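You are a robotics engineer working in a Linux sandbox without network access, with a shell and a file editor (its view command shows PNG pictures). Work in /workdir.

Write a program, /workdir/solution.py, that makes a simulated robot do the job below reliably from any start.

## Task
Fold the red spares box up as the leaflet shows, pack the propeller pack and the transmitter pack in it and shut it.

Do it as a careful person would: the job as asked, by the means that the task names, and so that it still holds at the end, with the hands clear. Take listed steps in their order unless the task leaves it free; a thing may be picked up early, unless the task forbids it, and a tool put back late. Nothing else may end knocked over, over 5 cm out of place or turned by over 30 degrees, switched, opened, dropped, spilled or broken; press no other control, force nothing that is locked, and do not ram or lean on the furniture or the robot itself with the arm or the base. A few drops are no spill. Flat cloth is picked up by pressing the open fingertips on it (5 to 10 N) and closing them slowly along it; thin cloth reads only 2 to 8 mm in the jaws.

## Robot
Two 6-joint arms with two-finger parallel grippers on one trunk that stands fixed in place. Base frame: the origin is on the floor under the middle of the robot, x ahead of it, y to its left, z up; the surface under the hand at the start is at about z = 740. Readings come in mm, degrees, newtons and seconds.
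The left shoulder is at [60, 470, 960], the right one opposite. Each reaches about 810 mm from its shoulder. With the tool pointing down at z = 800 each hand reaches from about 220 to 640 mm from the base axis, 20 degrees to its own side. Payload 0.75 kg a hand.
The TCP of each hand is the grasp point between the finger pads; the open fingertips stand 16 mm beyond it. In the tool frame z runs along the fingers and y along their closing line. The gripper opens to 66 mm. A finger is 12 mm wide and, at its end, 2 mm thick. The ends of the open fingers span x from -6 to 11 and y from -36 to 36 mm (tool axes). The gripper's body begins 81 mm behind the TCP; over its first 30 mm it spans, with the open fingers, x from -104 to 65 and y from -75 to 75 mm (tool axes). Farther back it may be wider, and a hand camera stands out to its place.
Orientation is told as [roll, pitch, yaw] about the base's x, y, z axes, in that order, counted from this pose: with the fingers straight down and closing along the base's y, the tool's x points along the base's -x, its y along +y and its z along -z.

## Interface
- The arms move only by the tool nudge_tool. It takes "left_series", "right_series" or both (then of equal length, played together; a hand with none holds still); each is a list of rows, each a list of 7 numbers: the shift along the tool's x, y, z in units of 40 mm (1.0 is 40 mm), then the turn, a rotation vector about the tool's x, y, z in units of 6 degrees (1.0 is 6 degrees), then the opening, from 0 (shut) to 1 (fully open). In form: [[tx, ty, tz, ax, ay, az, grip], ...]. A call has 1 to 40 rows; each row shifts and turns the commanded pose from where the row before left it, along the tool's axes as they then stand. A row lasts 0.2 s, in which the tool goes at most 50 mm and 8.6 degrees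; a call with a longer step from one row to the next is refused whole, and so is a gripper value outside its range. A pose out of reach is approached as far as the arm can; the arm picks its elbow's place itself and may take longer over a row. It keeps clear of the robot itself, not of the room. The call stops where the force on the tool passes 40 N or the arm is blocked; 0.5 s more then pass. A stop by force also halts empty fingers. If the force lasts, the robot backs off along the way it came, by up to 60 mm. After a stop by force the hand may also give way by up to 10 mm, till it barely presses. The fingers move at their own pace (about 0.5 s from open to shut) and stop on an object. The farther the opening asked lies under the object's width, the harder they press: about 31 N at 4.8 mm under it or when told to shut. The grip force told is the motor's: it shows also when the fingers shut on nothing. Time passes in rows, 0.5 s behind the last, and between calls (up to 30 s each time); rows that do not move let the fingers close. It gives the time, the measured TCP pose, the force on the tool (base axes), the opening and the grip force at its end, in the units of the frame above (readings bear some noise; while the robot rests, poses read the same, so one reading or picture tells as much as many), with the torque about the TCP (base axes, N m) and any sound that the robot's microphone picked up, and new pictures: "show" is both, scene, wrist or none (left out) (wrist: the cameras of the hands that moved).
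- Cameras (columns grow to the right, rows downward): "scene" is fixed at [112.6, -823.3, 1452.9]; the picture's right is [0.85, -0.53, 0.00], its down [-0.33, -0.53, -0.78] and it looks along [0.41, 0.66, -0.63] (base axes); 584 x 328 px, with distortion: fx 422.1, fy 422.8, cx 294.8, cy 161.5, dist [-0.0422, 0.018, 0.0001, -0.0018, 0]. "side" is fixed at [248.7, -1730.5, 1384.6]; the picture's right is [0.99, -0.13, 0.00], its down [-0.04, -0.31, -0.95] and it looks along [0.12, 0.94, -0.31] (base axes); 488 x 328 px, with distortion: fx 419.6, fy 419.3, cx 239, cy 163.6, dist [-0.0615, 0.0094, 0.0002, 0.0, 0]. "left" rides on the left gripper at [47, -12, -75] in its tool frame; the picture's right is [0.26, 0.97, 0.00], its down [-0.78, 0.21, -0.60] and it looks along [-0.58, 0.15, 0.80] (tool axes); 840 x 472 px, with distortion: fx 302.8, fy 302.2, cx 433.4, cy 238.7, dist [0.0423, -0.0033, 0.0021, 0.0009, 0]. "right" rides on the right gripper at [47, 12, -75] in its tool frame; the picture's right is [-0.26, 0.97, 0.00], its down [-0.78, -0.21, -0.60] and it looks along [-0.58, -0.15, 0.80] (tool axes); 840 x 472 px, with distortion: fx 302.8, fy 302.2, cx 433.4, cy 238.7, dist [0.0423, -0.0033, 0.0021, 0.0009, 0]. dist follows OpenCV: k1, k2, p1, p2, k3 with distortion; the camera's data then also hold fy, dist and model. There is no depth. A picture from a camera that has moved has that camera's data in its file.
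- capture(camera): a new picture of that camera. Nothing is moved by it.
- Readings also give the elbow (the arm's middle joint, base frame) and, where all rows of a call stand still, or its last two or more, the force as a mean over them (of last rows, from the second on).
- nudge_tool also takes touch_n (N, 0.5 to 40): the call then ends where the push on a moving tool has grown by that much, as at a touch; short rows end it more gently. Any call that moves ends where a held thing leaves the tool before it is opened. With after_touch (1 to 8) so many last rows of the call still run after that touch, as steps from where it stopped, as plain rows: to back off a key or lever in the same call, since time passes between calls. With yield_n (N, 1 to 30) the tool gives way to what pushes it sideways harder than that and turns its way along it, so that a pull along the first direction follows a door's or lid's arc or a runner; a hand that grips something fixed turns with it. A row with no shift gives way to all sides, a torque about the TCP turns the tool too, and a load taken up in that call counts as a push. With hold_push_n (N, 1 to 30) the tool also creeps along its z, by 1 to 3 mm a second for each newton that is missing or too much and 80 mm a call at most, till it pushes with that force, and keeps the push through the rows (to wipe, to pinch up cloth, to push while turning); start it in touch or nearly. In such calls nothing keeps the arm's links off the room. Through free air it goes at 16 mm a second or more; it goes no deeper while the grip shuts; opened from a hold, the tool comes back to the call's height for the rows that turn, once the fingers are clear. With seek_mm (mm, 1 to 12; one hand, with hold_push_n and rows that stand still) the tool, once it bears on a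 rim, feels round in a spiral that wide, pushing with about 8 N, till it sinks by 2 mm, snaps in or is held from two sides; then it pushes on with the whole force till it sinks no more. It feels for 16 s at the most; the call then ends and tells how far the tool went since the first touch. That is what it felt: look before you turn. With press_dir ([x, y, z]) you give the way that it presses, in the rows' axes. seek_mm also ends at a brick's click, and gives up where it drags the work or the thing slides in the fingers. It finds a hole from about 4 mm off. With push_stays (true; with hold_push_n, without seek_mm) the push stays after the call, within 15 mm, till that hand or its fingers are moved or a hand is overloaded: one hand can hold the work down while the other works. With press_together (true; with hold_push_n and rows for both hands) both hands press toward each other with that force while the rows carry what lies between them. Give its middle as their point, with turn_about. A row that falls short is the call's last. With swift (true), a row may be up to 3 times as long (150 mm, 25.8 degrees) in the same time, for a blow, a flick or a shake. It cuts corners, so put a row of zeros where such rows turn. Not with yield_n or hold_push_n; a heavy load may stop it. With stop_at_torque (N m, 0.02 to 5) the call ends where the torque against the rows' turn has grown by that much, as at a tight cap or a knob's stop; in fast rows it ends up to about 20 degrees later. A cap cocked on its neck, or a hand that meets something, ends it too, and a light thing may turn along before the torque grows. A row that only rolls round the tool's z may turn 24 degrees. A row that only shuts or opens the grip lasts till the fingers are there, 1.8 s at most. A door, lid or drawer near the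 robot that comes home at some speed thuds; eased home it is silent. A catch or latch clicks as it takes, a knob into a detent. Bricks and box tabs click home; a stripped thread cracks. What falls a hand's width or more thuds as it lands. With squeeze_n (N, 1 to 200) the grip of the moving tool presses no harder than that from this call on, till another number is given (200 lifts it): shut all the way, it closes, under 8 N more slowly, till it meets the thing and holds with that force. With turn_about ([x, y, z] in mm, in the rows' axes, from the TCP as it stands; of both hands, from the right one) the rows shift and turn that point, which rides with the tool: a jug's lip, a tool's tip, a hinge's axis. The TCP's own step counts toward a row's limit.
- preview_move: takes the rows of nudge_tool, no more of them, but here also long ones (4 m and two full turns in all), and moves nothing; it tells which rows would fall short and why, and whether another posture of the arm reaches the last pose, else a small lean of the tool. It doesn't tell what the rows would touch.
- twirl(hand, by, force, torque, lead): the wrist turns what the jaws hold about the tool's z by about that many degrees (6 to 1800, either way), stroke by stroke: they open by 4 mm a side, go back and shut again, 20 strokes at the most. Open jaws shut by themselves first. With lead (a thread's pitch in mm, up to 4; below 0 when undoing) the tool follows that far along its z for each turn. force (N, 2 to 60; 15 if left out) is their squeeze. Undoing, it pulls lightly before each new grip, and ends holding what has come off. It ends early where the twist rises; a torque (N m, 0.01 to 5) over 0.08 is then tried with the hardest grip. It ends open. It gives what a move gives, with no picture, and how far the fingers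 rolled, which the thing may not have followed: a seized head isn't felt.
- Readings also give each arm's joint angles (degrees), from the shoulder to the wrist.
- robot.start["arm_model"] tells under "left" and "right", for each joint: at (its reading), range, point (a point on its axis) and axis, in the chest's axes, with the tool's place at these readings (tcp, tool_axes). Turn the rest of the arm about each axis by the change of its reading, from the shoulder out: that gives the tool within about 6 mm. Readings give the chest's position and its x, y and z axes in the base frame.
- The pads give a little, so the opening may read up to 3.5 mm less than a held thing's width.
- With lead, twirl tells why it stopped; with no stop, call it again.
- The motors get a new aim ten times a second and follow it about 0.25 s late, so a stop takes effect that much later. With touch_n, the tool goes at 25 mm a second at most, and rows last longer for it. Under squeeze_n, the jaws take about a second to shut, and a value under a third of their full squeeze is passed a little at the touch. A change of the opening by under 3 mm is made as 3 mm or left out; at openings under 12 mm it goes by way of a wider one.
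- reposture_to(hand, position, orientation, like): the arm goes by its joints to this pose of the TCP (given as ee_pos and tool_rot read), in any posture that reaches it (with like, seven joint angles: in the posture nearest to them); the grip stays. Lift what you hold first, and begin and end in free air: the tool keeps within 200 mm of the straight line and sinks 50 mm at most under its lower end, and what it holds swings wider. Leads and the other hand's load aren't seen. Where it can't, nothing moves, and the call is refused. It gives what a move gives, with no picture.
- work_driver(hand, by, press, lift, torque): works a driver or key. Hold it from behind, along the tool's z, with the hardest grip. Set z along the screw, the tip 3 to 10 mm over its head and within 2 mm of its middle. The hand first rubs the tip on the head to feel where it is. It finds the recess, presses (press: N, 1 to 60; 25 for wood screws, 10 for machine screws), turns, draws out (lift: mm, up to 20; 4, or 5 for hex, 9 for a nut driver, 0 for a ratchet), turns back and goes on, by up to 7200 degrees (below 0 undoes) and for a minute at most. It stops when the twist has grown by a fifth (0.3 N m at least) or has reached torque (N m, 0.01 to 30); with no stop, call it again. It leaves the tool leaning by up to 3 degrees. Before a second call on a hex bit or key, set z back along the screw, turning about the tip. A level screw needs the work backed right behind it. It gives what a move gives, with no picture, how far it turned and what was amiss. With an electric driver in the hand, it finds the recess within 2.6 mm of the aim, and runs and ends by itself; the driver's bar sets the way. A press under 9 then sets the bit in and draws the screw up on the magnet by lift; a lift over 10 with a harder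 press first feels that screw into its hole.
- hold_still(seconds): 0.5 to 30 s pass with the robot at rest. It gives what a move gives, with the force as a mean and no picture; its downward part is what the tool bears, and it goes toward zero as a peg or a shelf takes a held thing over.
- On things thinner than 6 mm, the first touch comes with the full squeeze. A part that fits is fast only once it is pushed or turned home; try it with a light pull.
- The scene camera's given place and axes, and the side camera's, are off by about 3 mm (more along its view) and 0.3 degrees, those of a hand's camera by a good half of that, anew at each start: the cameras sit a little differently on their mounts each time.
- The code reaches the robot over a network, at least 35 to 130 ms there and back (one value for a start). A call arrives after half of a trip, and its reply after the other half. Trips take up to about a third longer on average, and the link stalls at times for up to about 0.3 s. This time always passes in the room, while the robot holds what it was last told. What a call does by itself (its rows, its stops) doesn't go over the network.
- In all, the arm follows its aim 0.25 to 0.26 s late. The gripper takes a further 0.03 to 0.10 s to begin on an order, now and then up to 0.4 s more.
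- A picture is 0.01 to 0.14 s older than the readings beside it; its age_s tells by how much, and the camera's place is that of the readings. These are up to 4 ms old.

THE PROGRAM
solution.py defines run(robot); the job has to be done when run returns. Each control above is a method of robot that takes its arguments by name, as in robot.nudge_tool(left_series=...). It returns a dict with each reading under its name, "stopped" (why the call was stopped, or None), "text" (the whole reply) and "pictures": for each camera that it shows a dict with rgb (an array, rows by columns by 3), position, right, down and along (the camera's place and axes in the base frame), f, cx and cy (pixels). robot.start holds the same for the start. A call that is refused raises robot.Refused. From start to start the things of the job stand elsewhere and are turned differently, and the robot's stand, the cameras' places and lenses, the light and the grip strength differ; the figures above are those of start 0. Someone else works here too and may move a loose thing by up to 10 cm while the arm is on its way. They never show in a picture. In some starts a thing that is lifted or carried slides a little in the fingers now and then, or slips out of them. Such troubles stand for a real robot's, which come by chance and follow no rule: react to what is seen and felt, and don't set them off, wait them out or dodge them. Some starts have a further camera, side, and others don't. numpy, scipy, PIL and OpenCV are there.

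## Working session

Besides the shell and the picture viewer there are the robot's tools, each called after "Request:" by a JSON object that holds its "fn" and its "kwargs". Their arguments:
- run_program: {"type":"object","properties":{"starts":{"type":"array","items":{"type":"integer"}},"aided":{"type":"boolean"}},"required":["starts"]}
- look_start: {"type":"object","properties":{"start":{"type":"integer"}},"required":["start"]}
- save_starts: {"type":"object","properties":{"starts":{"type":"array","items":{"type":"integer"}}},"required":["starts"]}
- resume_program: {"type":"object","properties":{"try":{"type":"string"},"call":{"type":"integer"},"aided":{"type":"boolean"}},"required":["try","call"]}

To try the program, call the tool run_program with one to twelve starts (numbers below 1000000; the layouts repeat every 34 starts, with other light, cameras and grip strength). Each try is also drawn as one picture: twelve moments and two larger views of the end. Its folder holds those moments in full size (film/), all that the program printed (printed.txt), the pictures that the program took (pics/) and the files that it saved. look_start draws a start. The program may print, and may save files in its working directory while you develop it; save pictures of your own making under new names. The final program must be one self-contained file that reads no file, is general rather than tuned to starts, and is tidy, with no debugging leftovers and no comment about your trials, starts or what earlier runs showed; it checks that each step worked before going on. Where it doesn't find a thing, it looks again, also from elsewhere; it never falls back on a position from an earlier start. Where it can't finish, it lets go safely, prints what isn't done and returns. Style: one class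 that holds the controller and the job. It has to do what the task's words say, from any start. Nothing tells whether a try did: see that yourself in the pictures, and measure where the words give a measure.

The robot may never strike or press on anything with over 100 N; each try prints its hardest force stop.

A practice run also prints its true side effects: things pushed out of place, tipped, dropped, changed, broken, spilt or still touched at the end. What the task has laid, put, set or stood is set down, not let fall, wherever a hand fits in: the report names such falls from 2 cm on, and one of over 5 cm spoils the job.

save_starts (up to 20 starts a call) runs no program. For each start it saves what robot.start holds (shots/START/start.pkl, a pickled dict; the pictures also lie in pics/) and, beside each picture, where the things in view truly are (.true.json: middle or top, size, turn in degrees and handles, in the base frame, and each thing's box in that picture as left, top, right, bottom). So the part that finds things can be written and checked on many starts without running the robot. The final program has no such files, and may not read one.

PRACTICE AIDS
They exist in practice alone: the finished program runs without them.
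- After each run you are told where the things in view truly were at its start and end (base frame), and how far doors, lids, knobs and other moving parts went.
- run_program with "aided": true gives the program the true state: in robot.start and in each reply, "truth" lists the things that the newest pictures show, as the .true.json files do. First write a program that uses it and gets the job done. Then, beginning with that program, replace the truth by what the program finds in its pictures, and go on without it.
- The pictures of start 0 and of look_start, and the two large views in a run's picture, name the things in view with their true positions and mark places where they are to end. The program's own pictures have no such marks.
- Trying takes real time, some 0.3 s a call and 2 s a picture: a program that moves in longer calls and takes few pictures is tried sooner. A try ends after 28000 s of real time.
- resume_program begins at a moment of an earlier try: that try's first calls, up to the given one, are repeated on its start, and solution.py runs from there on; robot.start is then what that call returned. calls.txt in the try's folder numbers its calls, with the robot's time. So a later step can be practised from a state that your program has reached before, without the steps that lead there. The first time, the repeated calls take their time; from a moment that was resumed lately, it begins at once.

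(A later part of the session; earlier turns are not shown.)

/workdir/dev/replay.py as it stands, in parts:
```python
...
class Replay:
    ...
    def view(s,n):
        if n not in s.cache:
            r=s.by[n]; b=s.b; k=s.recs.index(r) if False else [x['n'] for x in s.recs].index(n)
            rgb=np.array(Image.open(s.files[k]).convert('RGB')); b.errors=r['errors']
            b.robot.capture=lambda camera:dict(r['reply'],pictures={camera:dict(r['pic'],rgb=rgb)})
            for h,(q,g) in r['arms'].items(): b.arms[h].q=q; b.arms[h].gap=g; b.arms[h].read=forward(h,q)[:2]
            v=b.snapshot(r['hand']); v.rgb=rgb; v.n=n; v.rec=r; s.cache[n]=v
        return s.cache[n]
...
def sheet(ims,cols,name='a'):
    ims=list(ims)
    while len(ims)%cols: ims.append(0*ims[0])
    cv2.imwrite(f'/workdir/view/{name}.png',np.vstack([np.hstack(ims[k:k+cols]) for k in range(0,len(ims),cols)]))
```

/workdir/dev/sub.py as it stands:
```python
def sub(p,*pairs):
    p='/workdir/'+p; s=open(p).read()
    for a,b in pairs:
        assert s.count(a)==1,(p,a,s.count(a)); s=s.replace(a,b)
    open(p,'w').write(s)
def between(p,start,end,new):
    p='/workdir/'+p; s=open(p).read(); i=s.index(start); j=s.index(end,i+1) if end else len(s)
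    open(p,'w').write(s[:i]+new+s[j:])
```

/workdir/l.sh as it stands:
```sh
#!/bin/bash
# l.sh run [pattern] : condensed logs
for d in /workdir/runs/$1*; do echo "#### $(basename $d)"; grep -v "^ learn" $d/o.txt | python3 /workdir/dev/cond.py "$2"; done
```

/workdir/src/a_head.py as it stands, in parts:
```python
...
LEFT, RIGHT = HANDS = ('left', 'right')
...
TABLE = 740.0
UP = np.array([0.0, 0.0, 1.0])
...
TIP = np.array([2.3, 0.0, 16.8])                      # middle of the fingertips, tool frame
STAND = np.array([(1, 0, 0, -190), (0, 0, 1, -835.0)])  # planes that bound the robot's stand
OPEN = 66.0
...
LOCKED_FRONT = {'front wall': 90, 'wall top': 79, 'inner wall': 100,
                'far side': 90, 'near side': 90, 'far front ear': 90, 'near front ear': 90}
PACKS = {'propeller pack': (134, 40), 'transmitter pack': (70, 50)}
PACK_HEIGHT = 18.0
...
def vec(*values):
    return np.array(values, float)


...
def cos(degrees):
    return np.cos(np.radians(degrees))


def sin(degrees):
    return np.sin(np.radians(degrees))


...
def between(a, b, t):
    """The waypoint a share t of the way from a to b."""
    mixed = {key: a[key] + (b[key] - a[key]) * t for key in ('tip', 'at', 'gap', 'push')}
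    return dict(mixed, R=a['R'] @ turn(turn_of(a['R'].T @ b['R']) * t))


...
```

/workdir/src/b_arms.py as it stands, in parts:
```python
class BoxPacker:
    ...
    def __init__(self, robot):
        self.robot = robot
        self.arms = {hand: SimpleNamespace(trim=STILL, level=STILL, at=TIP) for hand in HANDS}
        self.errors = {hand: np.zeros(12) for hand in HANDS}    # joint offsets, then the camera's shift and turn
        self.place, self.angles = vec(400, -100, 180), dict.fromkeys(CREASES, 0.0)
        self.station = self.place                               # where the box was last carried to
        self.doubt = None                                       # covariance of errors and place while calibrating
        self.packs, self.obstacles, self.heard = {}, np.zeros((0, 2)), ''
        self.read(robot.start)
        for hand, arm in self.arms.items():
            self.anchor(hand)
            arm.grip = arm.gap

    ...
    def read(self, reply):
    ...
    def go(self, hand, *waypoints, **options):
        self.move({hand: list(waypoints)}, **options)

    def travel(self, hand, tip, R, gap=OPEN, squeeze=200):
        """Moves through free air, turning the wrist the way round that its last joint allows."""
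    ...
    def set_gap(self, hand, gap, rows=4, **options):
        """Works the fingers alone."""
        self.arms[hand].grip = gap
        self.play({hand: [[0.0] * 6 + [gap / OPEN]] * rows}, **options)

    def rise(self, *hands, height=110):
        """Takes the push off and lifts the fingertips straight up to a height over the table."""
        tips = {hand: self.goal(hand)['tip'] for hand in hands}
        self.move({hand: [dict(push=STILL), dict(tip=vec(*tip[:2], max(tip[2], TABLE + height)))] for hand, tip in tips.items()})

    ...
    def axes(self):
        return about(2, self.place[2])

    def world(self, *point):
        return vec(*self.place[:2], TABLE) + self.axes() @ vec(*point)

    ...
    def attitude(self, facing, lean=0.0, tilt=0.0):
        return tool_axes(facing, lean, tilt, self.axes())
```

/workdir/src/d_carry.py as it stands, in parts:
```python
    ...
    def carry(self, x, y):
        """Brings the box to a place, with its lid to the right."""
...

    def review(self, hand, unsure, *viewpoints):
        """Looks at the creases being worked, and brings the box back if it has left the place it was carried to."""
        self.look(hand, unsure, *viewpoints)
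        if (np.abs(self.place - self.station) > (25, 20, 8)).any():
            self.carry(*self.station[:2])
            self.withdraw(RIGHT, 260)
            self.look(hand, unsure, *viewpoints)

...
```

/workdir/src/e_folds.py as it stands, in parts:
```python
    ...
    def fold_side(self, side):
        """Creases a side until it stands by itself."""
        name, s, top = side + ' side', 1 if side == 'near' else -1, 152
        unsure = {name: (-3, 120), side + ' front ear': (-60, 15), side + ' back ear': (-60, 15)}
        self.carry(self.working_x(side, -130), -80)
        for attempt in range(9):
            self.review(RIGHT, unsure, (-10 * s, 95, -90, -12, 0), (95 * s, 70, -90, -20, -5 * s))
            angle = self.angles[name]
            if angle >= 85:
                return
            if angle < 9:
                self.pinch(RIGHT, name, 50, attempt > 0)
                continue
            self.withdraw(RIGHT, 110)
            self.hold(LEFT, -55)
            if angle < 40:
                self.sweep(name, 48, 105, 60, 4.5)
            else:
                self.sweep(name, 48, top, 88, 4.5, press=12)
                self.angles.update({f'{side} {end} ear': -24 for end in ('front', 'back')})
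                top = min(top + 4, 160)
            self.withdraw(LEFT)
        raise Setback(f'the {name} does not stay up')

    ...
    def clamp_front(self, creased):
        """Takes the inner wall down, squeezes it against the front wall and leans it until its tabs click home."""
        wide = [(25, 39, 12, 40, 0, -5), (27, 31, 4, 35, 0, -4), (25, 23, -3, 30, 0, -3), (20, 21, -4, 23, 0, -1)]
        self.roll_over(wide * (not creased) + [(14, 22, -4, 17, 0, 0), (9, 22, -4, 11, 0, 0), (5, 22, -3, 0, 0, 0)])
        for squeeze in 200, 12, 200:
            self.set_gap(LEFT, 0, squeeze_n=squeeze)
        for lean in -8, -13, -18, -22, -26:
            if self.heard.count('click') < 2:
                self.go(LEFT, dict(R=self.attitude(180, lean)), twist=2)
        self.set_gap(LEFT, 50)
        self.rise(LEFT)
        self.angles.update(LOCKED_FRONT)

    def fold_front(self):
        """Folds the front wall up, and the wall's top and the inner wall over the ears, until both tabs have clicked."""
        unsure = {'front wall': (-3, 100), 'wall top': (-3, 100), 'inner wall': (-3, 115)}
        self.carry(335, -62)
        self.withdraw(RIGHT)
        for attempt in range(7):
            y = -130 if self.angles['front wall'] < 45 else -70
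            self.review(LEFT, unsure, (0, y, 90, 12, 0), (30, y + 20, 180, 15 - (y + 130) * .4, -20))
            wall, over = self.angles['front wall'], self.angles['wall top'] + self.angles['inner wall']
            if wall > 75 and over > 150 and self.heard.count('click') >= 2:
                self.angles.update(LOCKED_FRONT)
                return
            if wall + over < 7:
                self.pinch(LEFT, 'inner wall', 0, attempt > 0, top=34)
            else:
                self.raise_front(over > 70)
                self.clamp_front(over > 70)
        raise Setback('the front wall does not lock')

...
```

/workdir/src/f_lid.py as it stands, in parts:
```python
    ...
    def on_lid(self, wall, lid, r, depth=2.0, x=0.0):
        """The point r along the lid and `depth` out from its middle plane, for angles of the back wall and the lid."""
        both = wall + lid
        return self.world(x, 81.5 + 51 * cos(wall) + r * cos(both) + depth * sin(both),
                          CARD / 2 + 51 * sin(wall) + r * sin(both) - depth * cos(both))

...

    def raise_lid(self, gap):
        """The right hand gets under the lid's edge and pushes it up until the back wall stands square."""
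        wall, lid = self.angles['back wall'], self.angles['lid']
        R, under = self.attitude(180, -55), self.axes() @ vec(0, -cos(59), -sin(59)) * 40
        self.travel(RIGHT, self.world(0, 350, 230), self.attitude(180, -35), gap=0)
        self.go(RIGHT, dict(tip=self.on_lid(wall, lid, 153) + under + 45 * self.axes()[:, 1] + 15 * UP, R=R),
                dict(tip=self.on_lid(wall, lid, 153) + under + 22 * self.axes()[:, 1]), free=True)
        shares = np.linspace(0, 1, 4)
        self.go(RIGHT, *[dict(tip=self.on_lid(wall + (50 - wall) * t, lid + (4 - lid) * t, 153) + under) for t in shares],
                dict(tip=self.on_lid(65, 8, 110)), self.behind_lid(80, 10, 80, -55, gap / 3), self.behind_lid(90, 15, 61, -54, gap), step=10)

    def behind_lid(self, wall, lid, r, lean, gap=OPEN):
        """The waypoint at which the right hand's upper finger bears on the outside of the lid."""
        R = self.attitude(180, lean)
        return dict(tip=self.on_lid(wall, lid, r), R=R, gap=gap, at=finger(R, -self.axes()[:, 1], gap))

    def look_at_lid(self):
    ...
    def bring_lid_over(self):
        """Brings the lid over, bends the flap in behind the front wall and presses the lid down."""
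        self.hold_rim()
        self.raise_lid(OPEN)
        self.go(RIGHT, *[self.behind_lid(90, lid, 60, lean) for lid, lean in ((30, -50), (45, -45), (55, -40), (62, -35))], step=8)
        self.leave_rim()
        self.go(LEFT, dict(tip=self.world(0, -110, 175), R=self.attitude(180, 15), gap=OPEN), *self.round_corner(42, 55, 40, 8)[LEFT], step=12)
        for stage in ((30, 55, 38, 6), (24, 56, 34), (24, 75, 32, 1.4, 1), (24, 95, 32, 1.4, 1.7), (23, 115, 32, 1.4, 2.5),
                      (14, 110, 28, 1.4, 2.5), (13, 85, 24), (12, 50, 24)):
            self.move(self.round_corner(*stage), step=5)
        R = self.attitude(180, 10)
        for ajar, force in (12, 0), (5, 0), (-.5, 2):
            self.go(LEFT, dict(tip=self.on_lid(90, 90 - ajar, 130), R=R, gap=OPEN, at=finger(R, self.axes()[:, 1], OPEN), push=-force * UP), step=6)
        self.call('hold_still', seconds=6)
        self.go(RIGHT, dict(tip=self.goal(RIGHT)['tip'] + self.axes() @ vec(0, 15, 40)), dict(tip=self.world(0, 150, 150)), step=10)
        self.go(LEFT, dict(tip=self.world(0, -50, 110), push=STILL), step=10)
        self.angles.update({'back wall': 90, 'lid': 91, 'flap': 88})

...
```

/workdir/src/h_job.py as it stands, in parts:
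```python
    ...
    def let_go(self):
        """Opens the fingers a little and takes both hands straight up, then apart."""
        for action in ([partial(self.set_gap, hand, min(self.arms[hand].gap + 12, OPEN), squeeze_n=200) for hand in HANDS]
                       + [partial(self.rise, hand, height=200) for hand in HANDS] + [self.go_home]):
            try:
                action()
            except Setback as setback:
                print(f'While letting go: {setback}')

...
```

```bash
cd /workdir; python3 - <<'E'
import sys,re; sys.path.insert(0,'dev')
from sub import *
sub('src/a_head.py',("PACKS = {","SPRUNG_FRONT = {'front wall': 50, 'wall top': 50, 'inner wall': 45}\nPACKS = {"))
sub('src/b_arms.py',("        self.station = self.place                               # where the box was last carried to\n",
 "        self.station, self.arrival = None, self.place           # where the box was last sent, and where it got to\n"))
sub('src/d_carry.py',("                self.station = self.place\n","                self.station, self.arrival = (x, y), self.place\n"),
("    def review(self",'''    def bring(self, x, y):
        """Carries the box to a step's place, unless an earlier go at the step has done so."""
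        if self.station != (x, y):
            self.carry(x, y)

    def review(self'''),("np.abs(self.place - self.station)","np.abs(self.place - self.arrival)"),("self.carry(*self.station[:2])","self.carry(*self.station)"))
s=open('src/e_folds.py').read(); s=s.replace('self.carry(','self.bring('); open('src/e_folds.py','w').write(s)
between('src/e_folds.py',"        for squeeze in 200, 12, 200:","    def fold_front",'''        self.set_gap(LEFT, 0, squeeze_n=200)
        for slack in 5, 8, 11, 14:                              # tabs that catch on the floor come free with some slack
            if self.arms[LEFT].gap > 10:
                self.set_gap(LEFT, self.arms[LEFT].gap + slack, 3)
                self.set_gap(LEFT, 0)
        for lean in -8, -13, -18, -22:
            if not self.locked():
                self.go(LEFT, dict(R=self.attitude(180, lean)), twist=2)
        self.set_gap(LEFT, 50 if self.locked() else OPEN)
        self.rise(LEFT)
        self.angles.update(LOCKED_FRONT if self.locked() else SPRUNG_FRONT)

    def locked(self):
        """Whether both tabs of the inner wall have been heard to click home."""
        return self.heard.count('click') >= 2

''')
sub('src/e_folds.py',("self.heard.count('click') >= 2:\n                self.angles","self.locked():\n                self.angles"))
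sub('src/h_job.py',('Opens the fingers a little and','Opens the fingers and'),("min(self.arms[hand].gap + 12, OPEN)","OPEN"))
between('src/f_lid.py',"    def raise_lid","    def behind_lid",'''    def raise_lid(self, gap):
        """The right hand gets under the lid, or behind it if it stands, and pushes until the back wall is square."""
        wall, lid, back = self.angles['back wall'], self.angles['lid'], self.axes()[:, 1]
        self.travel(RIGHT, self.world(0, 350, 230), self.attitude(180, -35), gap=0)
        if wall + lid < 70:
            under = self.axes() @ vec(0, -cos(59), -sin(59)) * 40
            path = [dict(tip=self.on_lid(wall + (50 - wall) * t, lid + (4 - lid) * t, 153) + under, R=self.attitude(180, -55))
                    for t in np.linspace(0, 1, 4)]
            path += [dict(tip=self.on_lid(65, 8, 110)), self.behind_lid(80, 10, 80, -55, gap / 3)]
        else:
            path = [self.behind_lid(wall, lid, 70, -55, gap / 3)]
        first = path[0]
        self.go(RIGHT, dict(first, tip=first['tip'] + 45 * back + 15 * UP), dict(tip=first['tip'] + 22 * back), free=True)
        self.go(RIGHT, *path, self.behind_lid(90, max(lid, 15), 61, -54, gap), step=10)

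''')
sub('src/f_lid.py',("        self.go(RIGHT, *[self.behind_lid(90, lid, 60, lean) for lid, lean in ((30, -50), (45, -45), (55, -40), (62, -35))], step=8)",
"""        self.go(RIGHT, *[self.behind_lid(90, lid, 60, lean) for lid, lean in ((30, -50), (45, -45), (55, -40), (62, -35))
                         if lid >= min(self.angles['lid'], 62)], step=8)"""))
E
./b.sh /tmp/w.py
```

```text
(no output)
```

Request:
{"fn": "run_program", "kwargs": {"starts": [32,11,31,0,5,19], "aided": true}}

```text
start 32: the program ran to its end; ended at 2704 s after 1161 calls; force stops 0; side effects: none; picture: runs/064_start32/film.png
truly, at the start (base frame, mm): red spares box middle [275.0, -46.0, 741.0], turned 164.0 degrees; propeller pack middle [552.0, 103.0, 749.0], turned 130.0 degrees; red spares box inside top [274.0, -47.0, 743.0], turned 164.0 degrees; transmitter pack middle [372.0, 228.0, 749.0], turned -44.0 degrees; red spares box left back ear middle [352.0, -180.0, 741.0], turned to 0.0 degrees (shut 90.0, open 0.0); red spares box left side middle [382.0, -77.0, 741.0], turned to -0.0 degrees (shut 90.0, open 0.0); red spares box back wall middle [245.0, -149.0, 741.0], turned to -0.0 degrees (shut 90.0, open 0.0); red spares box left lid wing middle [312.0, -278.0, 741.0], turned to 0.0 degrees (shut 90.0, open 0.0); red spares box inner wall middle [321.0, 112.0, 741.0], turned to -0.0 degrees (shut 90.0, open 0.0); red spares box lid middle [216.0, -247.0, 741.0], turned to -0.0 degrees (shut 90.0, open 0.0); red spares box left front ear middle [413.0, 26.0, 741.0], turned to -0.0 degrees (shut 90.0, open 0.0); red spares box wall top middle [313.0, 85.0, 741.0], turned to -0.0 degrees (shut 90.0, open 0.0); red spares box front wall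 middle [305.0, 57.0, 741.0], turned to -0.0 degrees (shut 90.0, open 0.0); red spares box right side middle [167.0, -14.0, 741.0], turned to -0.0 degrees (shut 90.0, open 0.0); red spares box right front ear middle [198.0, 89.0, 741.0], turned to -0.0 degrees (shut 90.0, open 0.0); red spares box lid flap middle [188.0, -340.0, 741.0], turned to 0.0 degrees (shut 90.0, open 0.0)
truly, at the end (base frame, mm): red spares box middle [390.0, 52.0, 742.0], turned -174.0 degrees; propeller pack middle [483.0, 291.0, 749.0], turned 180.0 degrees; red spares box inside top [390.0, 50.0, 743.0], turned -174.0 degrees; transmitter pack middle [343.0, 294.0, 749.0], turned 0.0 degrees; red spares box wall top middle [382.0, 130.0, 793.0], turned to 82.0 degrees (shut 90.0, open 0.0); red spares box right lid wing middle [334.0, -167.0, 761.0], turned to 103.6 degrees (shut 90.0, open 0.0); red spares box front wall middle [382.0, 133.0, 767.0], turned to 89.5 degrees (shut 90.0, open 0.0); red spares box lid flap middle [420.0, -253.0, 742.0], turned to 0.5 degrees (shut 90.0, open 0.0); red spares box inner wall middle [382.0, 126.0, 768.0], turned to 97.1 degrees (shut 90.0, open 0.0); red spares box left front ear middle [439.0, 136.0, 767.0], turned to 89.6 degrees (shut 90.0, open 0.0); red spares box lid middle [411.0, -156.0, 741.0], turned to 0.0 degrees (shut 90.0, open 0.0); red spares box left lid wing middle [490.0, -152.0, 761.0], turned to 96.6 degrees (shut 90.0, open 0.0); red spares box right side middle [304.0, 43.0, 767.0], turned to 89.3 degrees (shut 90.0, open 0.0); red spares box right back ear middle [340.0, -34.0, 767.0], turned to 85.1 degrees (shut 90.0, open 0.0); red spares box left side middle [476.0, 61.0, 767.0], turned to 89.1 degrees (shut 90.0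, open 0.0); red spares box back wall middle [401.0, -55.0, 742.0], turned to -0.0 degrees (shut 90.0, open 0.0)
truly, parts that move: red spares box left back ear turns from 90 (shut) to 0 (open) degrees: 0 at the start, -47.2 to 150 on the way, 85 at the end; red spares box left side turns from 90 (shut) to 0 (open) degrees: -0 at the start, -0 to 151.5 on the way, 89.1 at the end; red spares box back wall turns from 90 (shut) to 0 (open) degrees: -0 at the start, -0.9 to 1.1 on the way, -0 at the end; red spares box left lid wing turns from 90 (shut) to 0 (open) degrees: 0 at the start, 0 to 165.8 on the way, 96.6 at the end; red spares box inner wall turns from 90 (shut) to 0 (open) degrees: -0 at the start, -0.1 to 111.3 on the way, 97.1 at the end; red spares box lid turns from 90 (shut) to 0 (open) degrees: -0 at the start, -0.3 to 0.2 on the way, 0 at the end; red spares box left front ear turns from 90 (shut) to 0 (open) degrees: -0 at the start, -47.3 to 151.8 on the way, 89.6 at the end; red spares box wall top turns from 90 (shut) to 0 (open) degrees: -0 at the start, -0.1 to 88.7 on the way, 82 at the end

start 11: the program ran to its end; ended at 5082 s after 2379 calls; force stops 1, the hardest at 40 N; side effects: none; picture: runs/064_start11/film.png
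truly, at the start (base frame, mm): red spares box middle [455.0, -167.0, 741.0], turned -159.0 degrees; propeller pack middle [332.0, 204.0, 749.0], turned -63.0 degrees; red spares box inside top [455.0, -168.0, 743.0], turned -159.0 degrees; transmitter pack middle [450.0, 106.0, 749.0], turned 51.0 degrees; red spares box right front ear middle [312.0, -107.0, 741.0], turned to -0.0 degrees (shut 90.0, open 0.0); red spares box right side middle [350.0, -207.0, 741.0], turned to 0.0 degrees (shut 90.0, open 0.0); red spares box front wall middle [416.0, -67.0, 741.0], turned to -0.0 degrees (shut 90.0, open 0.0); red spares box wall top middle [406.0, -40.0, 741.0], turned to -0.0 degrees (shut 90.0, open 0.0); red spares box inner wall middle [396.0, -13.0, 741.0], turned to -0.0 degrees (shut 90.0, open 0.0); red spares box right back ear middle [388.0, -307.0, 741.0], turned to 0.0 degrees (shut 90.0, open 0.0); red spares box back wall middle [493.0, -267.0, 741.0], turned to -0.0 degrees (shut 90.0, open 0.0); red spares box left front ear middle [521.0, -26.0, 741.0], turned to -0.0 degrees (shut 90.0, open 0.0); red spares box left side middle [559.0, -127.0, 741.0], turned to 0.0 degrees (shut 90.0, open 0.0); red spares box right lid wing middle [436.0, -402.0, 741.0], turned to 0.0 degrees (shut 90.0, open 0.0); red spares box left back ear middle [597.0, -226.0, 741.0], turned to 0.0 degrees (shut 90.0, open 0.0); red spares box lid middle [530.0, -362.0, 741.0], turned to 0.0 degrees (shut 90.0, open 0.0)
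truly, at the end (base frame, mm): red spares box middle [362.0, 51.0, 741.0], turned -172.0 degrees; propeller pack middle [361.0, 77.0, 752.0], turned 8.0 degrees; red spares box inside top [362.0, 49.0, 743.0], turned -172.0 degrees; transmitter pack middle [372.0, 15.0, 752.0], turned 8.0 degrees; red spares box right front ear middle [295.0, 121.0, 767.0], turned to 89.6 degrees (shut 90.0, open 0.0); red spares box wall top middle [352.0, 129.0, 793.0], turned to 83.6 degrees (shut 90.0, open 0.0); red spares box right side middle [276.0, 40.0, 767.0], turned to 89.7 degrees (shut 90.0, open 0.0); red spares box right lid wing middle [281.0, 36.0, 769.0], turned to 89.7 degrees (shut 90.0, open 0.0); red spares box lid middle [363.0, 44.0, 789.0], turned to 94.8 degrees (shut 90.0, open 0.0); red spares box inner wall middle [352.0, 125.0, 768.0], turned to 95.9 degrees (shut 90.0, open 0.0); red spares box front wall middle [351.0, 132.0, 767.0], turned to 89.5 degrees (shut 90.0, open 0.0); red spares box lid flap middle [353.0, 121.0, 765.0], turned to 84.6 degrees (shut 90.0, open 0.0); red spares box right back ear middle [315.0, -34.0, 767.0], turned to 89.5 degrees (shut 90.0, open 0.0); red spares box left front ear middle [409.0, 136.0, 767.0], turned to 89.6 degrees (shut 90.0, open 0.0); red spares box back wall middle [373.0, -31.0, 767.0], turned to 87.7 degrees (shut 90.0, open 0.0); red spares box left lid wing middle [442.0, 57.0, 769.0], turned to 95.7 degrees (shut 90.0, open 0.0)
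truly, parts that move: red spares box right front ear turns from 90 (shut) to 0 (open) degrees: -0 at the start, -54.7 to 152.1 on the way, 89.6 at the end; red spares box right side turns from 90 (shut) to 0 (open) degrees: 0 at the start, 0 to 153.5 on the way, 89.7 at the end; red spares box front wall turns from 90 (shut) to 0 (open) degrees: -0 at the start, -0.6 to 90.5 on the way, 89.5 at the end; red spares box wall top turns from 90 (shut) to 0 (open) degrees: -0 at the start, -0.2 to 96.5 on the way, 83.6 at the end; red spares box inner wall turns from 90 (shut) to 0 (open) degrees: -0 at the start, -0.4 to 109.6 on the way, 95.9 at the end; red spares box right back ear turns from 90 (shut) to 0 (open) degrees: 0 at the start, -54.6 to 148.1 on the way, 89.5 at the end; red spares box back wall turns from 90 (shut) to 0 (open) degrees: -0 at the start, -1 to 90.5 on the way, 87.7 at the end; red spares box left front ear turns from 90 (shut) to 0 (open) degrees: -0 at the start, -31.7 to 152.7 on the way, 89.6 at the end

start 31: the program ran to its end; ended at 3219 s after 1482 calls; force stops 1, the hardest at 40 N; side effects: none; picture: runs/064_start31/film.png
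truly, at the start (base frame, mm): red spares box middle [445.0, -293.0, 741.0], turned 15.0 degrees; propeller pack middle [379.0, 124.0, 749.0], turned 32.0 degrees; red spares box inside top [445.0, -292.0, 743.0], turned 15.0 degrees; transmitter pack middle [559.0, 94.0, 749.0], turned 149.0 degrees; red spares box back wall middle [417.0, -190.0, 741.0], turned to -0.0 degrees (shut 90.0, open 0.0); red spares box right side middle [553.0, -263.0, 741.0], turned to 0.0 degrees (shut 90.0, open 0.0); red spares box left side middle [337.0, -323.0, 741.0], turned to 0.0 degrees (shut 90.0, open 0.0); red spares box right back ear middle [525.0, -161.0, 741.0], turned to 0.0 degrees (shut 90.0, open 0.0); red spares box front wall middle [474.0, -397.0, 741.0], turned to -0.0 degrees (shut 90.0, open 0.0); red spares box left back ear middle [309.0, -220.0, 741.0], turned to 0.0 degrees (shut 90.0, open 0.0); red spares box lid flap middle [363.0, 2.0, 741.0], turned to 0.0 degrees (shut 90.0, open 0.0); red spares box wall top middle [481.0, -425.0, 741.0], turned to -0.0 degrees (shut 90.0, open 0.0); red spares box right front ear middle [582.0, -367.0, 741.0], turned to -0.0 degrees (shut 90.0, open 0.0); red spares box left front ear middle [366.0, -427.0, 741.0], turned to -0.0 degrees (shut 90.0, open 0.0); red spares box lid middle [389.0, -92.0, 741.0], turned to 0.0 degrees (shut 90.0, open 0.0); red spares box inner wall middle [489.0, -452.0, 741.0], turned to -0.0 degrees (shut 90.0, open 0.0)
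truly, at the end (base frame, mm): red spares box middle [435.0, 52.0, 741.0], turned -176.0 degrees; propeller pack middle [383.0, 288.0, 749.0], turned 0.0 degrees; red spares box inside top [435.0, 50.0, 743.0], turned -176.0 degrees; transmitter pack middle [527.0, 289.0, 749.0], turned 180.0 degrees; red spares box wall top middle [429.0, 130.0, 793.0], turned to 80.4 degrees (shut 90.0, open 0.0); red spares box right lid wing middle [372.0, -166.0, 761.0], turned to 98.6 degrees (shut 90.0, open 0.0); red spares box right front ear middle [372.0, 126.0, 768.0], turned to 89.6 degrees (shut 90.0, open 0.0); red spares box front wall middle [429.0, 133.0, 767.0], turned to 89.5 degrees (shut 90.0, open 0.0); red spares box inner wall middle [430.0, 126.0, 768.0], turned to 98.7 degrees (shut 90.0, open 0.0); red spares box lid flap middle [457.0, -254.0, 742.0], turned to 0.4 degrees (shut 90.0, open 0.0); red spares box left front ear middle [487.0, 134.0, 767.0], turned to 89.6 degrees (shut 90.0, open 0.0); red spares box lid middle [450.0, -157.0, 741.0], turned to -0.0 degrees (shut 90.0, open 0.0); red spares box right side middle [348.0, 45.0, 767.0], turned to 89.0 degrees (shut 90.0, open 0.0); red spares box left lid wing middle [530.0, -155.0, 761.0], turned to 97.1 degrees (shut 90.0, open 0.0); red spares box right back ear middle [383.0, -34.0, 767.0], turned to 83.0 degrees (shut 90.0, open 0.0); red spares box back wall middle [443.0, -55.0, 741.0], turned to 0.0 degrees (shut 90.0, open 0.0)
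truly, parts that move: red spares box back wall turns from 90 (shut) to 0 (open) degrees: -0 at the start, -0.7 to 2.5 on the way, 0 at the end; red spares box right side turns from 90 (shut) to 0 (open) degrees: 0 at the start, -0.1 to 150.9 on the way, 89 at the end; red spares box left side turns from 90 (shut) to 0 (open) degrees: 0 at the start, -0.1 to 152.2 on the way, 89.3 at the end; red spares box right back ear turns from 90 (shut) to 0 (open) degrees: 0 at the start, -45 to 149 on the way, 83 at the end; red spares box front wall turns from 90 (shut) to 0 (open) degrees: -0 at the start, -0.2 to 90.5 on the way, 89.5 at the end; red spares box left back ear turns from 90 (shut) to 0 (open) degrees: 0 at the start, -49.6 to 150.5 on the way, 85.1 at the end; red spares box lid flap turns from 90 (shut) to 0 (open) degrees: 0 at the start, 0 to 0.8 on the way, 0.4 at the end; red spares box wall top turns from 90 (shut) to 0 (open) degrees: -0 at the start, -0.2 to 91 on the way, 80.4 at the end

start 0: the program ran to its end; ended at 337 s after 220 calls; force stops 0; side effects: none; picture: runs/064_start0/film.png
truly, at the start (base frame, mm): red spares box middle [416.0, -175.0, 741.0], turned -149.0 degrees; propeller pack middle [345.0, 149.0, 749.0], turned 150.0 degrees; red spares box inside top [417.0, -176.0, 743.0], turned -149.0 degrees; transmitter pack middle [458.0, 193.0, 749.0], turned 88.0 degrees; red spares box right front ear middle [265.0, -141.0, 741.0], turned to -0.0 degrees (shut 90.0, open 0.0); red spares box right side middle [320.0, -233.0, 741.0], turned to 0.0 degrees (shut 90.0, open 0.0); red spares box inner wall middle [331.0, -34.0, 741.0], turned to -0.0 degrees (shut 90.0, open 0.0); red spares box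 front wall middle [361.0, -83.0, 741.0], turned to -0.0 degrees (shut 90.0, open 0.0); red spares box wall top middle [346.0, -58.0, 741.0], turned to -0.0 degrees (shut 90.0, open 0.0); red spares box right back ear middle [376.0, -324.0, 741.0], turned to 0.0 degrees (shut 90.0, open 0.0); red spares box left front ear middle [457.0, -25.0, 741.0], turned to -0.0 degrees (shut 90.0, open 0.0); red spares box back wall middle [472.0, -267.0, 741.0], turned to -0.0 degrees (shut 90.0, open 0.0); red spares box left side middle [512.0, -117.0, 741.0], turned to 0.0 degrees (shut 90.0, open 0.0); red spares box left back ear middle [567.0, -209.0, 741.0], turned to 0.0 degrees (shut 90.0, open 0.0); red spares box right lid wing middle [439.0, -409.0, 741.0], turned to 0.0 degrees (shut 90.0, open 0.0); red spares box lid middle [524.0, -354.0, 741.0], turned to 0.0 degrees (shut 90.0, open 0.0)
truly, at the end (base frame, mm): red spares box middle [416.0, -175.0, 741.0], turned -149.0 degrees; propeller pack middle [383.0, 288.0, 749.0], turned 180.0 degrees; red spares box inside top [417.0, -176.0, 743.0], turned -149.0 degrees; transmitter pack middle [458.0, 193.0, 749.0], turned 88.0 degrees; red spares box right side middle [320.0, -233.0, 741.0], turned to 0.0 degrees (shut 90.0, open 0.0); red spares box right back ear middle [376.0, -324.0, 741.0], turned to 0.0 degrees (shut 90.0, open 0.0); red spares box back wall middle [472.0, -267.0, 741.0], turned to -0.0 degrees (shut 90.0, open 0.0); red spares box right front ear middle [265.0, -141.0, 741.0], turned to -0.0 degrees (shut 90.0, open 0.0); red spares box right lid wing middle [439.0, -409.0, 741.0], turned to 0.0 degrees (shut 90.0, open 0.0); red spares box front wall middle [361.0, -83.0, 741.0],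 turned to -0.0 degrees (shut 90.0, open 0.0); red spares box lid middle [524.0, -354.0, 741.0], turned to 0.0 degrees (shut 90.0, open 0.0); red spares box wall top middle [346.0, -58.0, 741.0], turned to -0.0 degrees (shut 90.0, open 0.0); red spares box left side middle [512.0, -117.0, 741.0], turned to 0.0 degrees (shut 90.0, open 0.0); red spares box left back ear middle [567.0, -209.0, 741.0], turned to 0.0 degrees (shut 90.0, open 0.0); red spares box inner wall middle [331.0, -34.0, 741.0], turned to -0.0 degrees (shut 90.0, open 0.0); red spares box left front ear middle [457.0, -25.0, 741.0], turned to -0.0 degrees (shut 90.0, open 0.0)
truly, parts that move: red spares box right front ear turns from 90 (shut) to 0 (open) degrees: -0 at the start, -0 to -0 on the way, -0 at the end; red spares box right side turns from 90 (shut) to 0 (open) degrees: 0 at the start, 0 to 0 on the way, 0 at the end; red spares box inner wall turns from 90 (shut) to 0 (open) degrees: -0 at the start, -0 to -0 on the way, -0 at the end; red spares box front wall turns from 90 (shut) to 0 (open) degrees: -0 at the start, -0 to -0 on the way, -0 at the end; red spares box wall top turns from 90 (shut) to 0 (open) degrees: -0 at the start, -0 to -0 on the way, -0 at the end; red spares box right back ear turns from 90 (shut) to 0 (open) degrees: 0 at the start, 0 to 0 on the way, 0 at the end; red spares box left front ear turns from 90 (shut) to 0 (open) degrees: -0 at the start, -0 to -0 on the way, -0 at the end; red spares box back wall turns from 90 (shut) to 0 (open) degrees: -0 at the start, -0 to -0 on the way, -0 at the end

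start 5: the program ran to its end; ended at 201 s after 140 calls; force stops 0; side effects: none; picture: runs/064_start5/film.png
truly, at the start (base frame, mm): red spares box middle [394.0, -178.0, 741.0], turned -154.0 degrees; propeller pack middle [315.0, 162.0, 749.0], turned 5.0 degrees; red spares box inside top [395.0, -179.0, 743.0], turned -154.0 degrees; transmitter pack middle [456.0, 80.0, 749.0], turned 68.0 degrees; red spares box back wall middle [441.0, -274.0, 741.0], turned to -0.0 degrees (shut 90.0, open 0.0); red spares box right side middle [293.0, -226.0, 741.0], turned to 0.0 degrees (shut 90.0, open 0.0); red spares box right back ear middle [339.0, -322.0, 741.0], turned to 0.0 degrees (shut 90.0, open 0.0); red spares box front wall middle [348.0, -81.0, 741.0], turned to -0.0 degrees (shut 90.0, open 0.0); red spares box left side middle [495.0, -129.0, 741.0], turned to 0.0 degrees (shut 90.0, open 0.0); red spares box right front ear middle [247.0, -129.0, 741.0], turned to -0.0 degrees (shut 90.0, open 0.0); red spares box left back ear middle [541.0, -225.0, 741.0], turned to 0.0 degrees (shut 90.0, open 0.0); red spares box lid middle [485.0, -366.0, 741.0], turned to 0.0 degrees (shut 90.0, open 0.0); red spares box right lid wing middle [394.0, -413.0, 741.0], turned to 0.0 degrees (shut 90.0, open 0.0); red spares box wall top middle [335.0, -55.0, 741.0], turned to -0.0 degrees (shut 90.0, open 0.0); red spares box inner wall middle [323.0, -29.0, 741.0], turned to -0.0 degrees (shut 90.0, open 0.0); red spares box left front ear middle [448.0, -32.0, 741.0], turned to -0.0 degrees (shut 90.0, open 0.0)
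truly, at the end (base frame, mm): red spares box middle [394.0, -178.0, 741.0], turned -154.0 degrees; propeller pack middle [315.0, 162.0, 749.0], turned 5.0 degrees; red spares box inside top [395.0, -179.0, 743.0], turned -154.0 degrees; transmitter pack middle [456.0, 80.0, 749.0], turned 68.0 degrees; red spares box right back ear middle [339.0, -322.0, 741.0], turned to 0.0 degrees (shut 90.0, open 0.0); red spares box right side middle [293.0, -226.0, 741.0], turned to 0.0 degrees (shut 90.0, open 0.0); red spares box back wall middle [441.0, -274.0, 741.0], turned to -0.0 degrees (shut 90.0, open 0.0); red spares box right lid wing middle [394.0, -413.0, 741.0], turned to 0.0 degrees (shut 90.0, open 0.0); red spares box lid middle [485.0, -366.0, 741.0], turned to 0.0 degrees (shut 90.0, open 0.0); red spares box right front ear middle [247.0, -129.0, 741.0], turned to -0.0 degrees (shut 90.0, open 0.0); red spares box front wall middle [348.0, -81.0, 741.0], turned to -0.0 degrees (shut 90.0, open 0.0); red spares box left back ear middle [541.0, -225.0, 741.0], turned to 0.0 degrees (shut 90.0, open 0.0); red spares box left side middle [495.0, -129.0, 741.0], turned to 0.0 degrees (shut 90.0, open 0.0); red spares box wall top middle [335.0, -55.0, 741.0], turned to -0.0 degrees (shut 90.0, open 0.0); red spares box left lid wing middle [578.0, -325.0, 741.0], turned to 0.0 degrees (shut 90.0, open 0.0); red spares box inner wall middle [323.0, -29.0, 741.0], turned to -0.0 degrees (shut 90.0, open 0.0)
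truly, parts that move: red spares box back wall turns from 90 (shut) to 0 (open) degrees: -0 at the start, -0 to -0 on the way, -0 at the end; red spares box right side turns from 90 (shut) to 0 (open) degrees: 0 at the start, 0 to 0 on the way, 0 at the end; red spares box right back ear turns from 90 (shut) to 0 (open) degrees: 0 at the start, 0 to 0 on the way, 0 at the end; red spares box front wall turns from 90 (shut) to 0 (open) degrees: -0 at the start, -0 to -0 on the way, -0 at the end; red spares box left side turns from 90 (shut) to 0 (open) degrees: 0 at the start, 0 to 0 on the way, 0 at the end; red spares box right front ear turns from 90 (shut) to 0 (open) degrees: -0 at the start, -0 to -0 on the way, -0 at the end; red spares box left back ear turns from 90 (shut) to 0 (open) degrees: 0 at the start, 0 to 0 on the way, 0 at the end; red spares box lid turns from 90 (shut) to 0 (open) degrees: 0 at the start, 0 to 0 on the way, 0 at the end

start 19: the program ran to its end; ended at 309 s after 198 calls; force stops 0; side effects: none; picture: runs/064_start19/film.png
truly, at the start (base frame, mm): red spares box middle [275.0, -72.0, 741.0], turned -167.0 degrees; propeller pack middle [358.0, 225.0, 749.0], turned 77.0 degrees; red spares box inside top [275.0, -74.0, 743.0], turned -167.0 degrees; transmitter pack middle [497.0, 49.0, 749.0], turned 176.0 degrees; red spares box back wall middle [299.0, -177.0, 741.0], turned to -0.0 degrees (shut 90.0, open 0.0); red spares box left side middle [384.0, -47.0, 741.0], turned to 0.0 degrees (shut 90.0, open 0.0); red spares box inner wall middle [238.0, 88.0, 741.0], turned to -0.0 degrees (shut 90.0, open 0.0); red spares box front wall middle [251.0, 32.0, 741.0], turned to -0.0 degrees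 (shut 90.0, open 0.0); red spares box wall top middle [245.0, 60.0, 741.0], turned to -0.0 degrees (shut 90.0, open 0.0); red spares box left back ear middle [408.0, -151.0, 741.0], turned to 0.0 degrees (shut 90.0, open 0.0); red spares box right back ear middle [190.0, -202.0, 741.0], turned to 0.0 degrees (shut 90.0, open 0.0); red spares box left front ear middle [360.0, 57.0, 741.0], turned to -0.0 degrees (shut 90.0, open 0.0); red spares box lid middle [322.0, -276.0, 741.0], turned to 0.0 degrees (shut 90.0, open 0.0); red spares box left lid wing middle [422.0, -257.0, 741.0], turned to 0.0 degrees (shut 90.0, open 0.0); red spares box right lid wing middle [223.0, -302.0, 741.0], turned to 0.0 degrees (shut 90.0, open 0.0); red spares box lid flap middle [344.0, -371.0, 741.0], turned to 0.0 degrees (shut 90.0, open 0.0)
truly, at the end (base frame, mm): red spares box middle [275.0, -72.0, 741.0], turned -167.0 degrees; propeller pack middle [358.0, 225.0, 749.0], turned 77.0 degrees; red spares box inside top [275.0, -74.0, 743.0], turned -167.0 degrees; transmitter pack middle [497.0, 49.0, 749.0], turned 176.0 degrees; red spares box lid middle [322.0, -276.0, 741.0], turned to 0.0 degrees (shut 90.0, open 0.0); red spares box left lid wing middle [422.0, -257.0, 741.0], turned to 0.0 degrees (shut 90.0, open 0.0); red spares box lid flap middle [344.0, -371.0, 741.0], turned to 0.0 degrees (shut 90.0, open 0.0); red spares box back wall middle [299.0, -177.0, 741.0], turned to -0.0 degrees (shut 90.0, open 0.0); red spares box right lid wing middle [223.0, -302.0, 741.0], turned to 0.0 degrees (shut 90.0, open 0.0); red spares box left back ear middle [408.0, -151.0, 741.0], turned to 0.0 degrees (shut 90.0, open 0.0); red spares box right back ear middle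 [190.0, -202.0, 741.0], turned to 0.0 degrees (shut 90.0, open 0.0); red spares box inner wall middle [238.0, 88.0, 741.0], turned to -0.0 degrees (shut 90.0, open 0.0); red spares box left front ear middle [360.0, 57.0, 741.0], turned to -0.0 degrees (shut 90.0, open 0.0); leaflet middle [655.0, -259.0, 873.0], turned -82.0 degrees; red spares box left side middle [384.0, -47.0, 741.0], turned to 0.0 degrees (shut 90.0, open 0.0); red spares box wall top middle [245.0, 60.0, 741.0], turned to -0.0 degrees (shut 90.0, open 0.0)
truly, parts that move: red spares box back wall turns from 90 (shut) to 0 (open) degrees: -0 at the start, -0 to -0 on the way, -0 at the end; red spares box left side turns from 90 (shut) to 0 (open) degrees: 0 at the start, 0 to 0 on the way, 0 at the end; red spares box inner wall turns from 90 (shut) to 0 (open) degrees: -0 at the start, -0 to -0 on the way, -0 at the end; red spares box front wall turns from 90 (shut) to 0 (open) degrees: -0 at the start, -0 to -0 on the way, -0 at the end; red spares box wall top turns from 90 (shut) to 0 (open) degrees: -0 at the start, -0 to -0 on the way, -0 at the end; red spares box left back ear turns from 90 (shut) to 0 (open) degrees: 0 at the start, 0 to 0 on the way, 0 at the end; red spares box right back ear turns from 90 (shut) to 0 (open) degrees: 0 at the start, 0 to 0 on the way, 0 at the end; red spares box left front ear turns from 90 (shut) to 0 (open) degrees: -0 at the start, -0 to -0 on the way, -0 at the end
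```

```bash
cd /workdir; for s in 0 5 19; do echo "## $s"; grep -v "^ learn" runs/064_start$s/o.txt | cut -c1-150 | grep -v jump | head -14; done
```

```text
## 0
 pack 14 prop NOT FOUND 
 pack 14 tran [459. 196.  89.] [1. 3. 1.]
== 0 at call 34 t=None cpu=4
 pack 42 prop NOT FOUND 
 pack 48 prop [347. 151. 150.] [2. 2. 0.]
 pack 52 prop [347. 152. 150.] [2. 3. 0.]
 pack 56 prop [347. 152. 150.] [2. 3. 0.]
 pack 70 prop [384. 291.   0.] [1. 3. 0.]
 pack 74 tran NOT FOUND 
 pack 80 tran [459. 196.  88.] [1. 3. 0.]
 pack 84 tran NOT FOUND 
 pack 90 tran [459. 196.  88.] [1. 3. 0.]
 pack 94 tran NOT FOUND 
 pack 100 tran [459. 196.  88.] [1. 3. 0.]
## 5
 pack 14 prop NOT FOUND 
 pack 14 tran [457.  87.  69.] [1. 7. 1.]
== 0 at call 36 t=None cpu=4
 pack 44 prop NOT FOUND 
 pack 50 prop NOT FOUND 
 pack 56 prop NOT FOUND 
Setback in "lay the packs aside": the propeller pack is nowhere to be seen
 pack 70 prop NOT FOUND 
 pack 76 prop NOT FOUND 
 pack 82 prop NOT FOUND 
Setback in "lay the packs aside": the propeller pack is nowhere to be seen
 pack 96 prop NOT FOUND 
 pack 102 prop NOT FOUND 
 pack 108 prop NOT FOUND 
## 19
 pack 14 prop [353. 223.  77.] [-5. -2.  0.]
 pack 14 tran [491.  47. 175.] [-6. -2. -1.]
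== 0 at call 46 t=None cpu=5
 pack 52 prop NOT FOUND 
 pack 58 prop [353. 222.  79.] [-5. -3.  2.]
 pack 62 prop NOT FOUND 
 pack 68 prop [352. 223.  77.] [-6. -2.  0.]
 pack 72 prop NOT FOUND 
 pack 78 prop [353. 223.  78.] [-5. -2.  1.]
Setback in "lay the packs aside": the propeller pack is nowhere to be seen
 pack 90 prop NOT FOUND 
 pack 96 prop [353. 223.  79.] [-5. -2.  2.]
 pack 100 prop NOT FOUND 
 pack 106 prop [352. 223.  77.] [-6. -2.  0.]
```

```bash
cd /workdir; cat > /tmp/v1.py <<'E'
import sys; sys.path.insert(0,'/workdir/dev')
from replay import *
ims=[]
for run,ns in (('064_start0',(72,74)),('064_start5',(40,42)),('064_start19',(50,52))):
    R=Replay(run)
    for n in ns:
        v=R.view(n); im=cv2.undistort(v.rgb[...,::-1].copy(),np.array([[v.focal[0],0,v.centre[0]],[0,v.focal[1],v.centre[1]],[0,0,1]]),np.array(v.rec['pic']['dist'],float))
        cv2.drawContours(im,cv2.findContours(np.uint8(v.bright),cv2.RETR_EXTERNAL,cv2.CHAIN_APPROX_NONE)[0],-1,(0,255,0),2); im[v.clear==0]//=2
        ims.append(cv2.resize(im,None,fx=.7,fy=.7,interpolation=cv2.INTER_AREA))
sheet(ims,2)
E
python3 /tmp/v1.py
```

```text
(no output)
```

View /workdir/view/a.png

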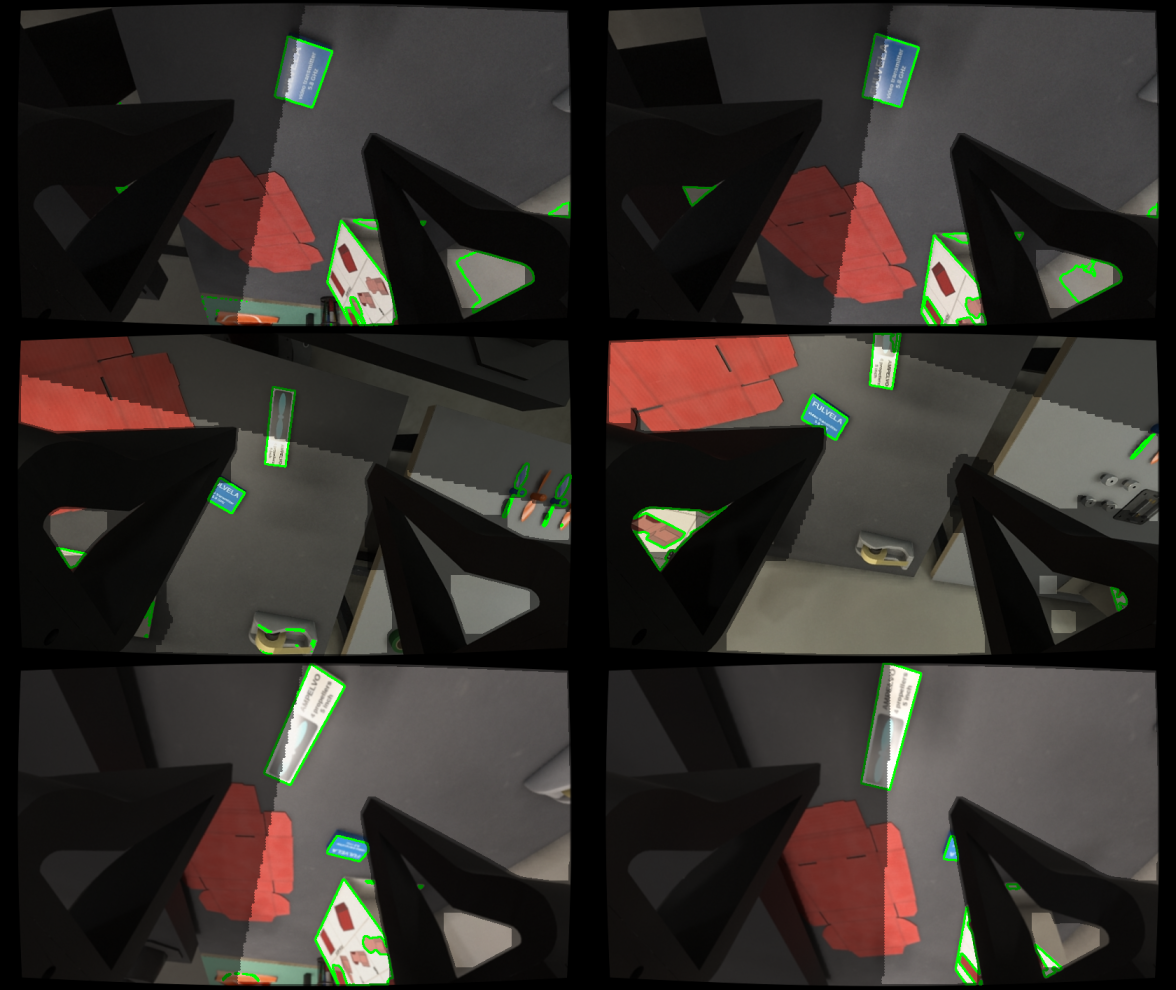

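```bash
cd /workdir; python3 - <<'E'
import sys,re; sys.path.insert(0,'dev')
from sub import *
sub('src/a_head.py',("STAND = np.array([(1, 0, 0, -190), (0, 0, 1, -835.0)])  # planes that bound the robot's stand","STAND = np.array([(1, 0, 0, -190), (0, 0, 1, -835), (0, 0, -1, TABLE)])     # planes that bound the robot's stand"))
E
for s in 32 31; do ./l.sh 064_start$s | cut -c1-420; done
```

```text
#### 064_start32
0@56 p | t
1@103 t | t | p | p | p
2@183 . | . | . | .
3@238 . | p0.4 | fs12 | fs48 | fs90 ffe-24 fbe-24
4@317 . | . | . | . | p0.3 | ns14 | ns48 | ns91 nfe-31 nbe-31
5@361 . | . | nbe-31 fbe-24 | nbe86 fbe86
6@405 . | . | nfe-31 ffe-24 | nfe86 ffe85
7@467 . | . | . | p1.7 | iw12 | ! 461 heard click click | fw90 wt82 iw97
8@531 . | . | . | p0.2 | fwi13 | fwi51 | ! 523 HH5 persist fold_wing sweep follow | ! 524 HH5 run script whole persist | fwi97
end . | . | . | p0.4 | nw17 | nw48 | ! 588 HH3 persist fold_wing sweep follow | ! 589 HH3 run script whole persist | nw=81/97 | ! 604 HH5 persist fold_wing sweep follow | ! 605 HH5 run script whole persist | nw=81/101 | ! 620 HH4 persist fold_wing sweep follow | ! 621 HH5 run script whole persist | nw=81/103 | ! 636 HH6 persist fold_wing sweep follow | ! 637 HH6 run script whole persist | nw=80/104 | ! 652 HH5 persis
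#### 064_start31
0@34 p | t
1@91 p | pack 54 prop NOT FOUND | p | p | t | t | t
2@262 . | . | . | . | . | . | . | . | . | . | .
3@352 . | p2.0 | fs7 | p2.0 | fs15 | fs50 | fs90 ffe-25 fbe-25 | . | . | fs90 ffe-25 fbe-25
4@435 . | . | . | p1.7 | ns12 | p1.8 | ns20 | ns53 | ns89 nfe-23 nbe-23
5@479 . | . | nbe-23 fbe-25 | nbe86 fbe86
6@523 . | . | nfe-23 ffe-25 | nfe86 ffe84
7@621 . | . | . | p1.1 | iw6 | p1.2 | iw11 | ! 598 heard click click | fw90 wt80 iw99 | . | . | fw90 wt80 iw99
8@684 . | . | . | p2.2 | fwi10 | fwi50 | fwi98
end . | . | . | nw=6/0 | p1.5 | nw13 | ! 736 left hand out of reach row 5 (row 5: joint 2 at its end (1 is at the shoulder); short by 11.0 mm and 1.0 degrees) | ! 739 left hand out of reach row 1 (row 1: joint 2 at its end (1 is at the shoulder); short by 9.0 mm and 1.0 degrees) | ! 740 left hand out of reach row 1 (row 1: joint 2 at its end (1 is at the shoulder); short by 6.0 mm and 0.0 degrees) | jump 742 left per
```

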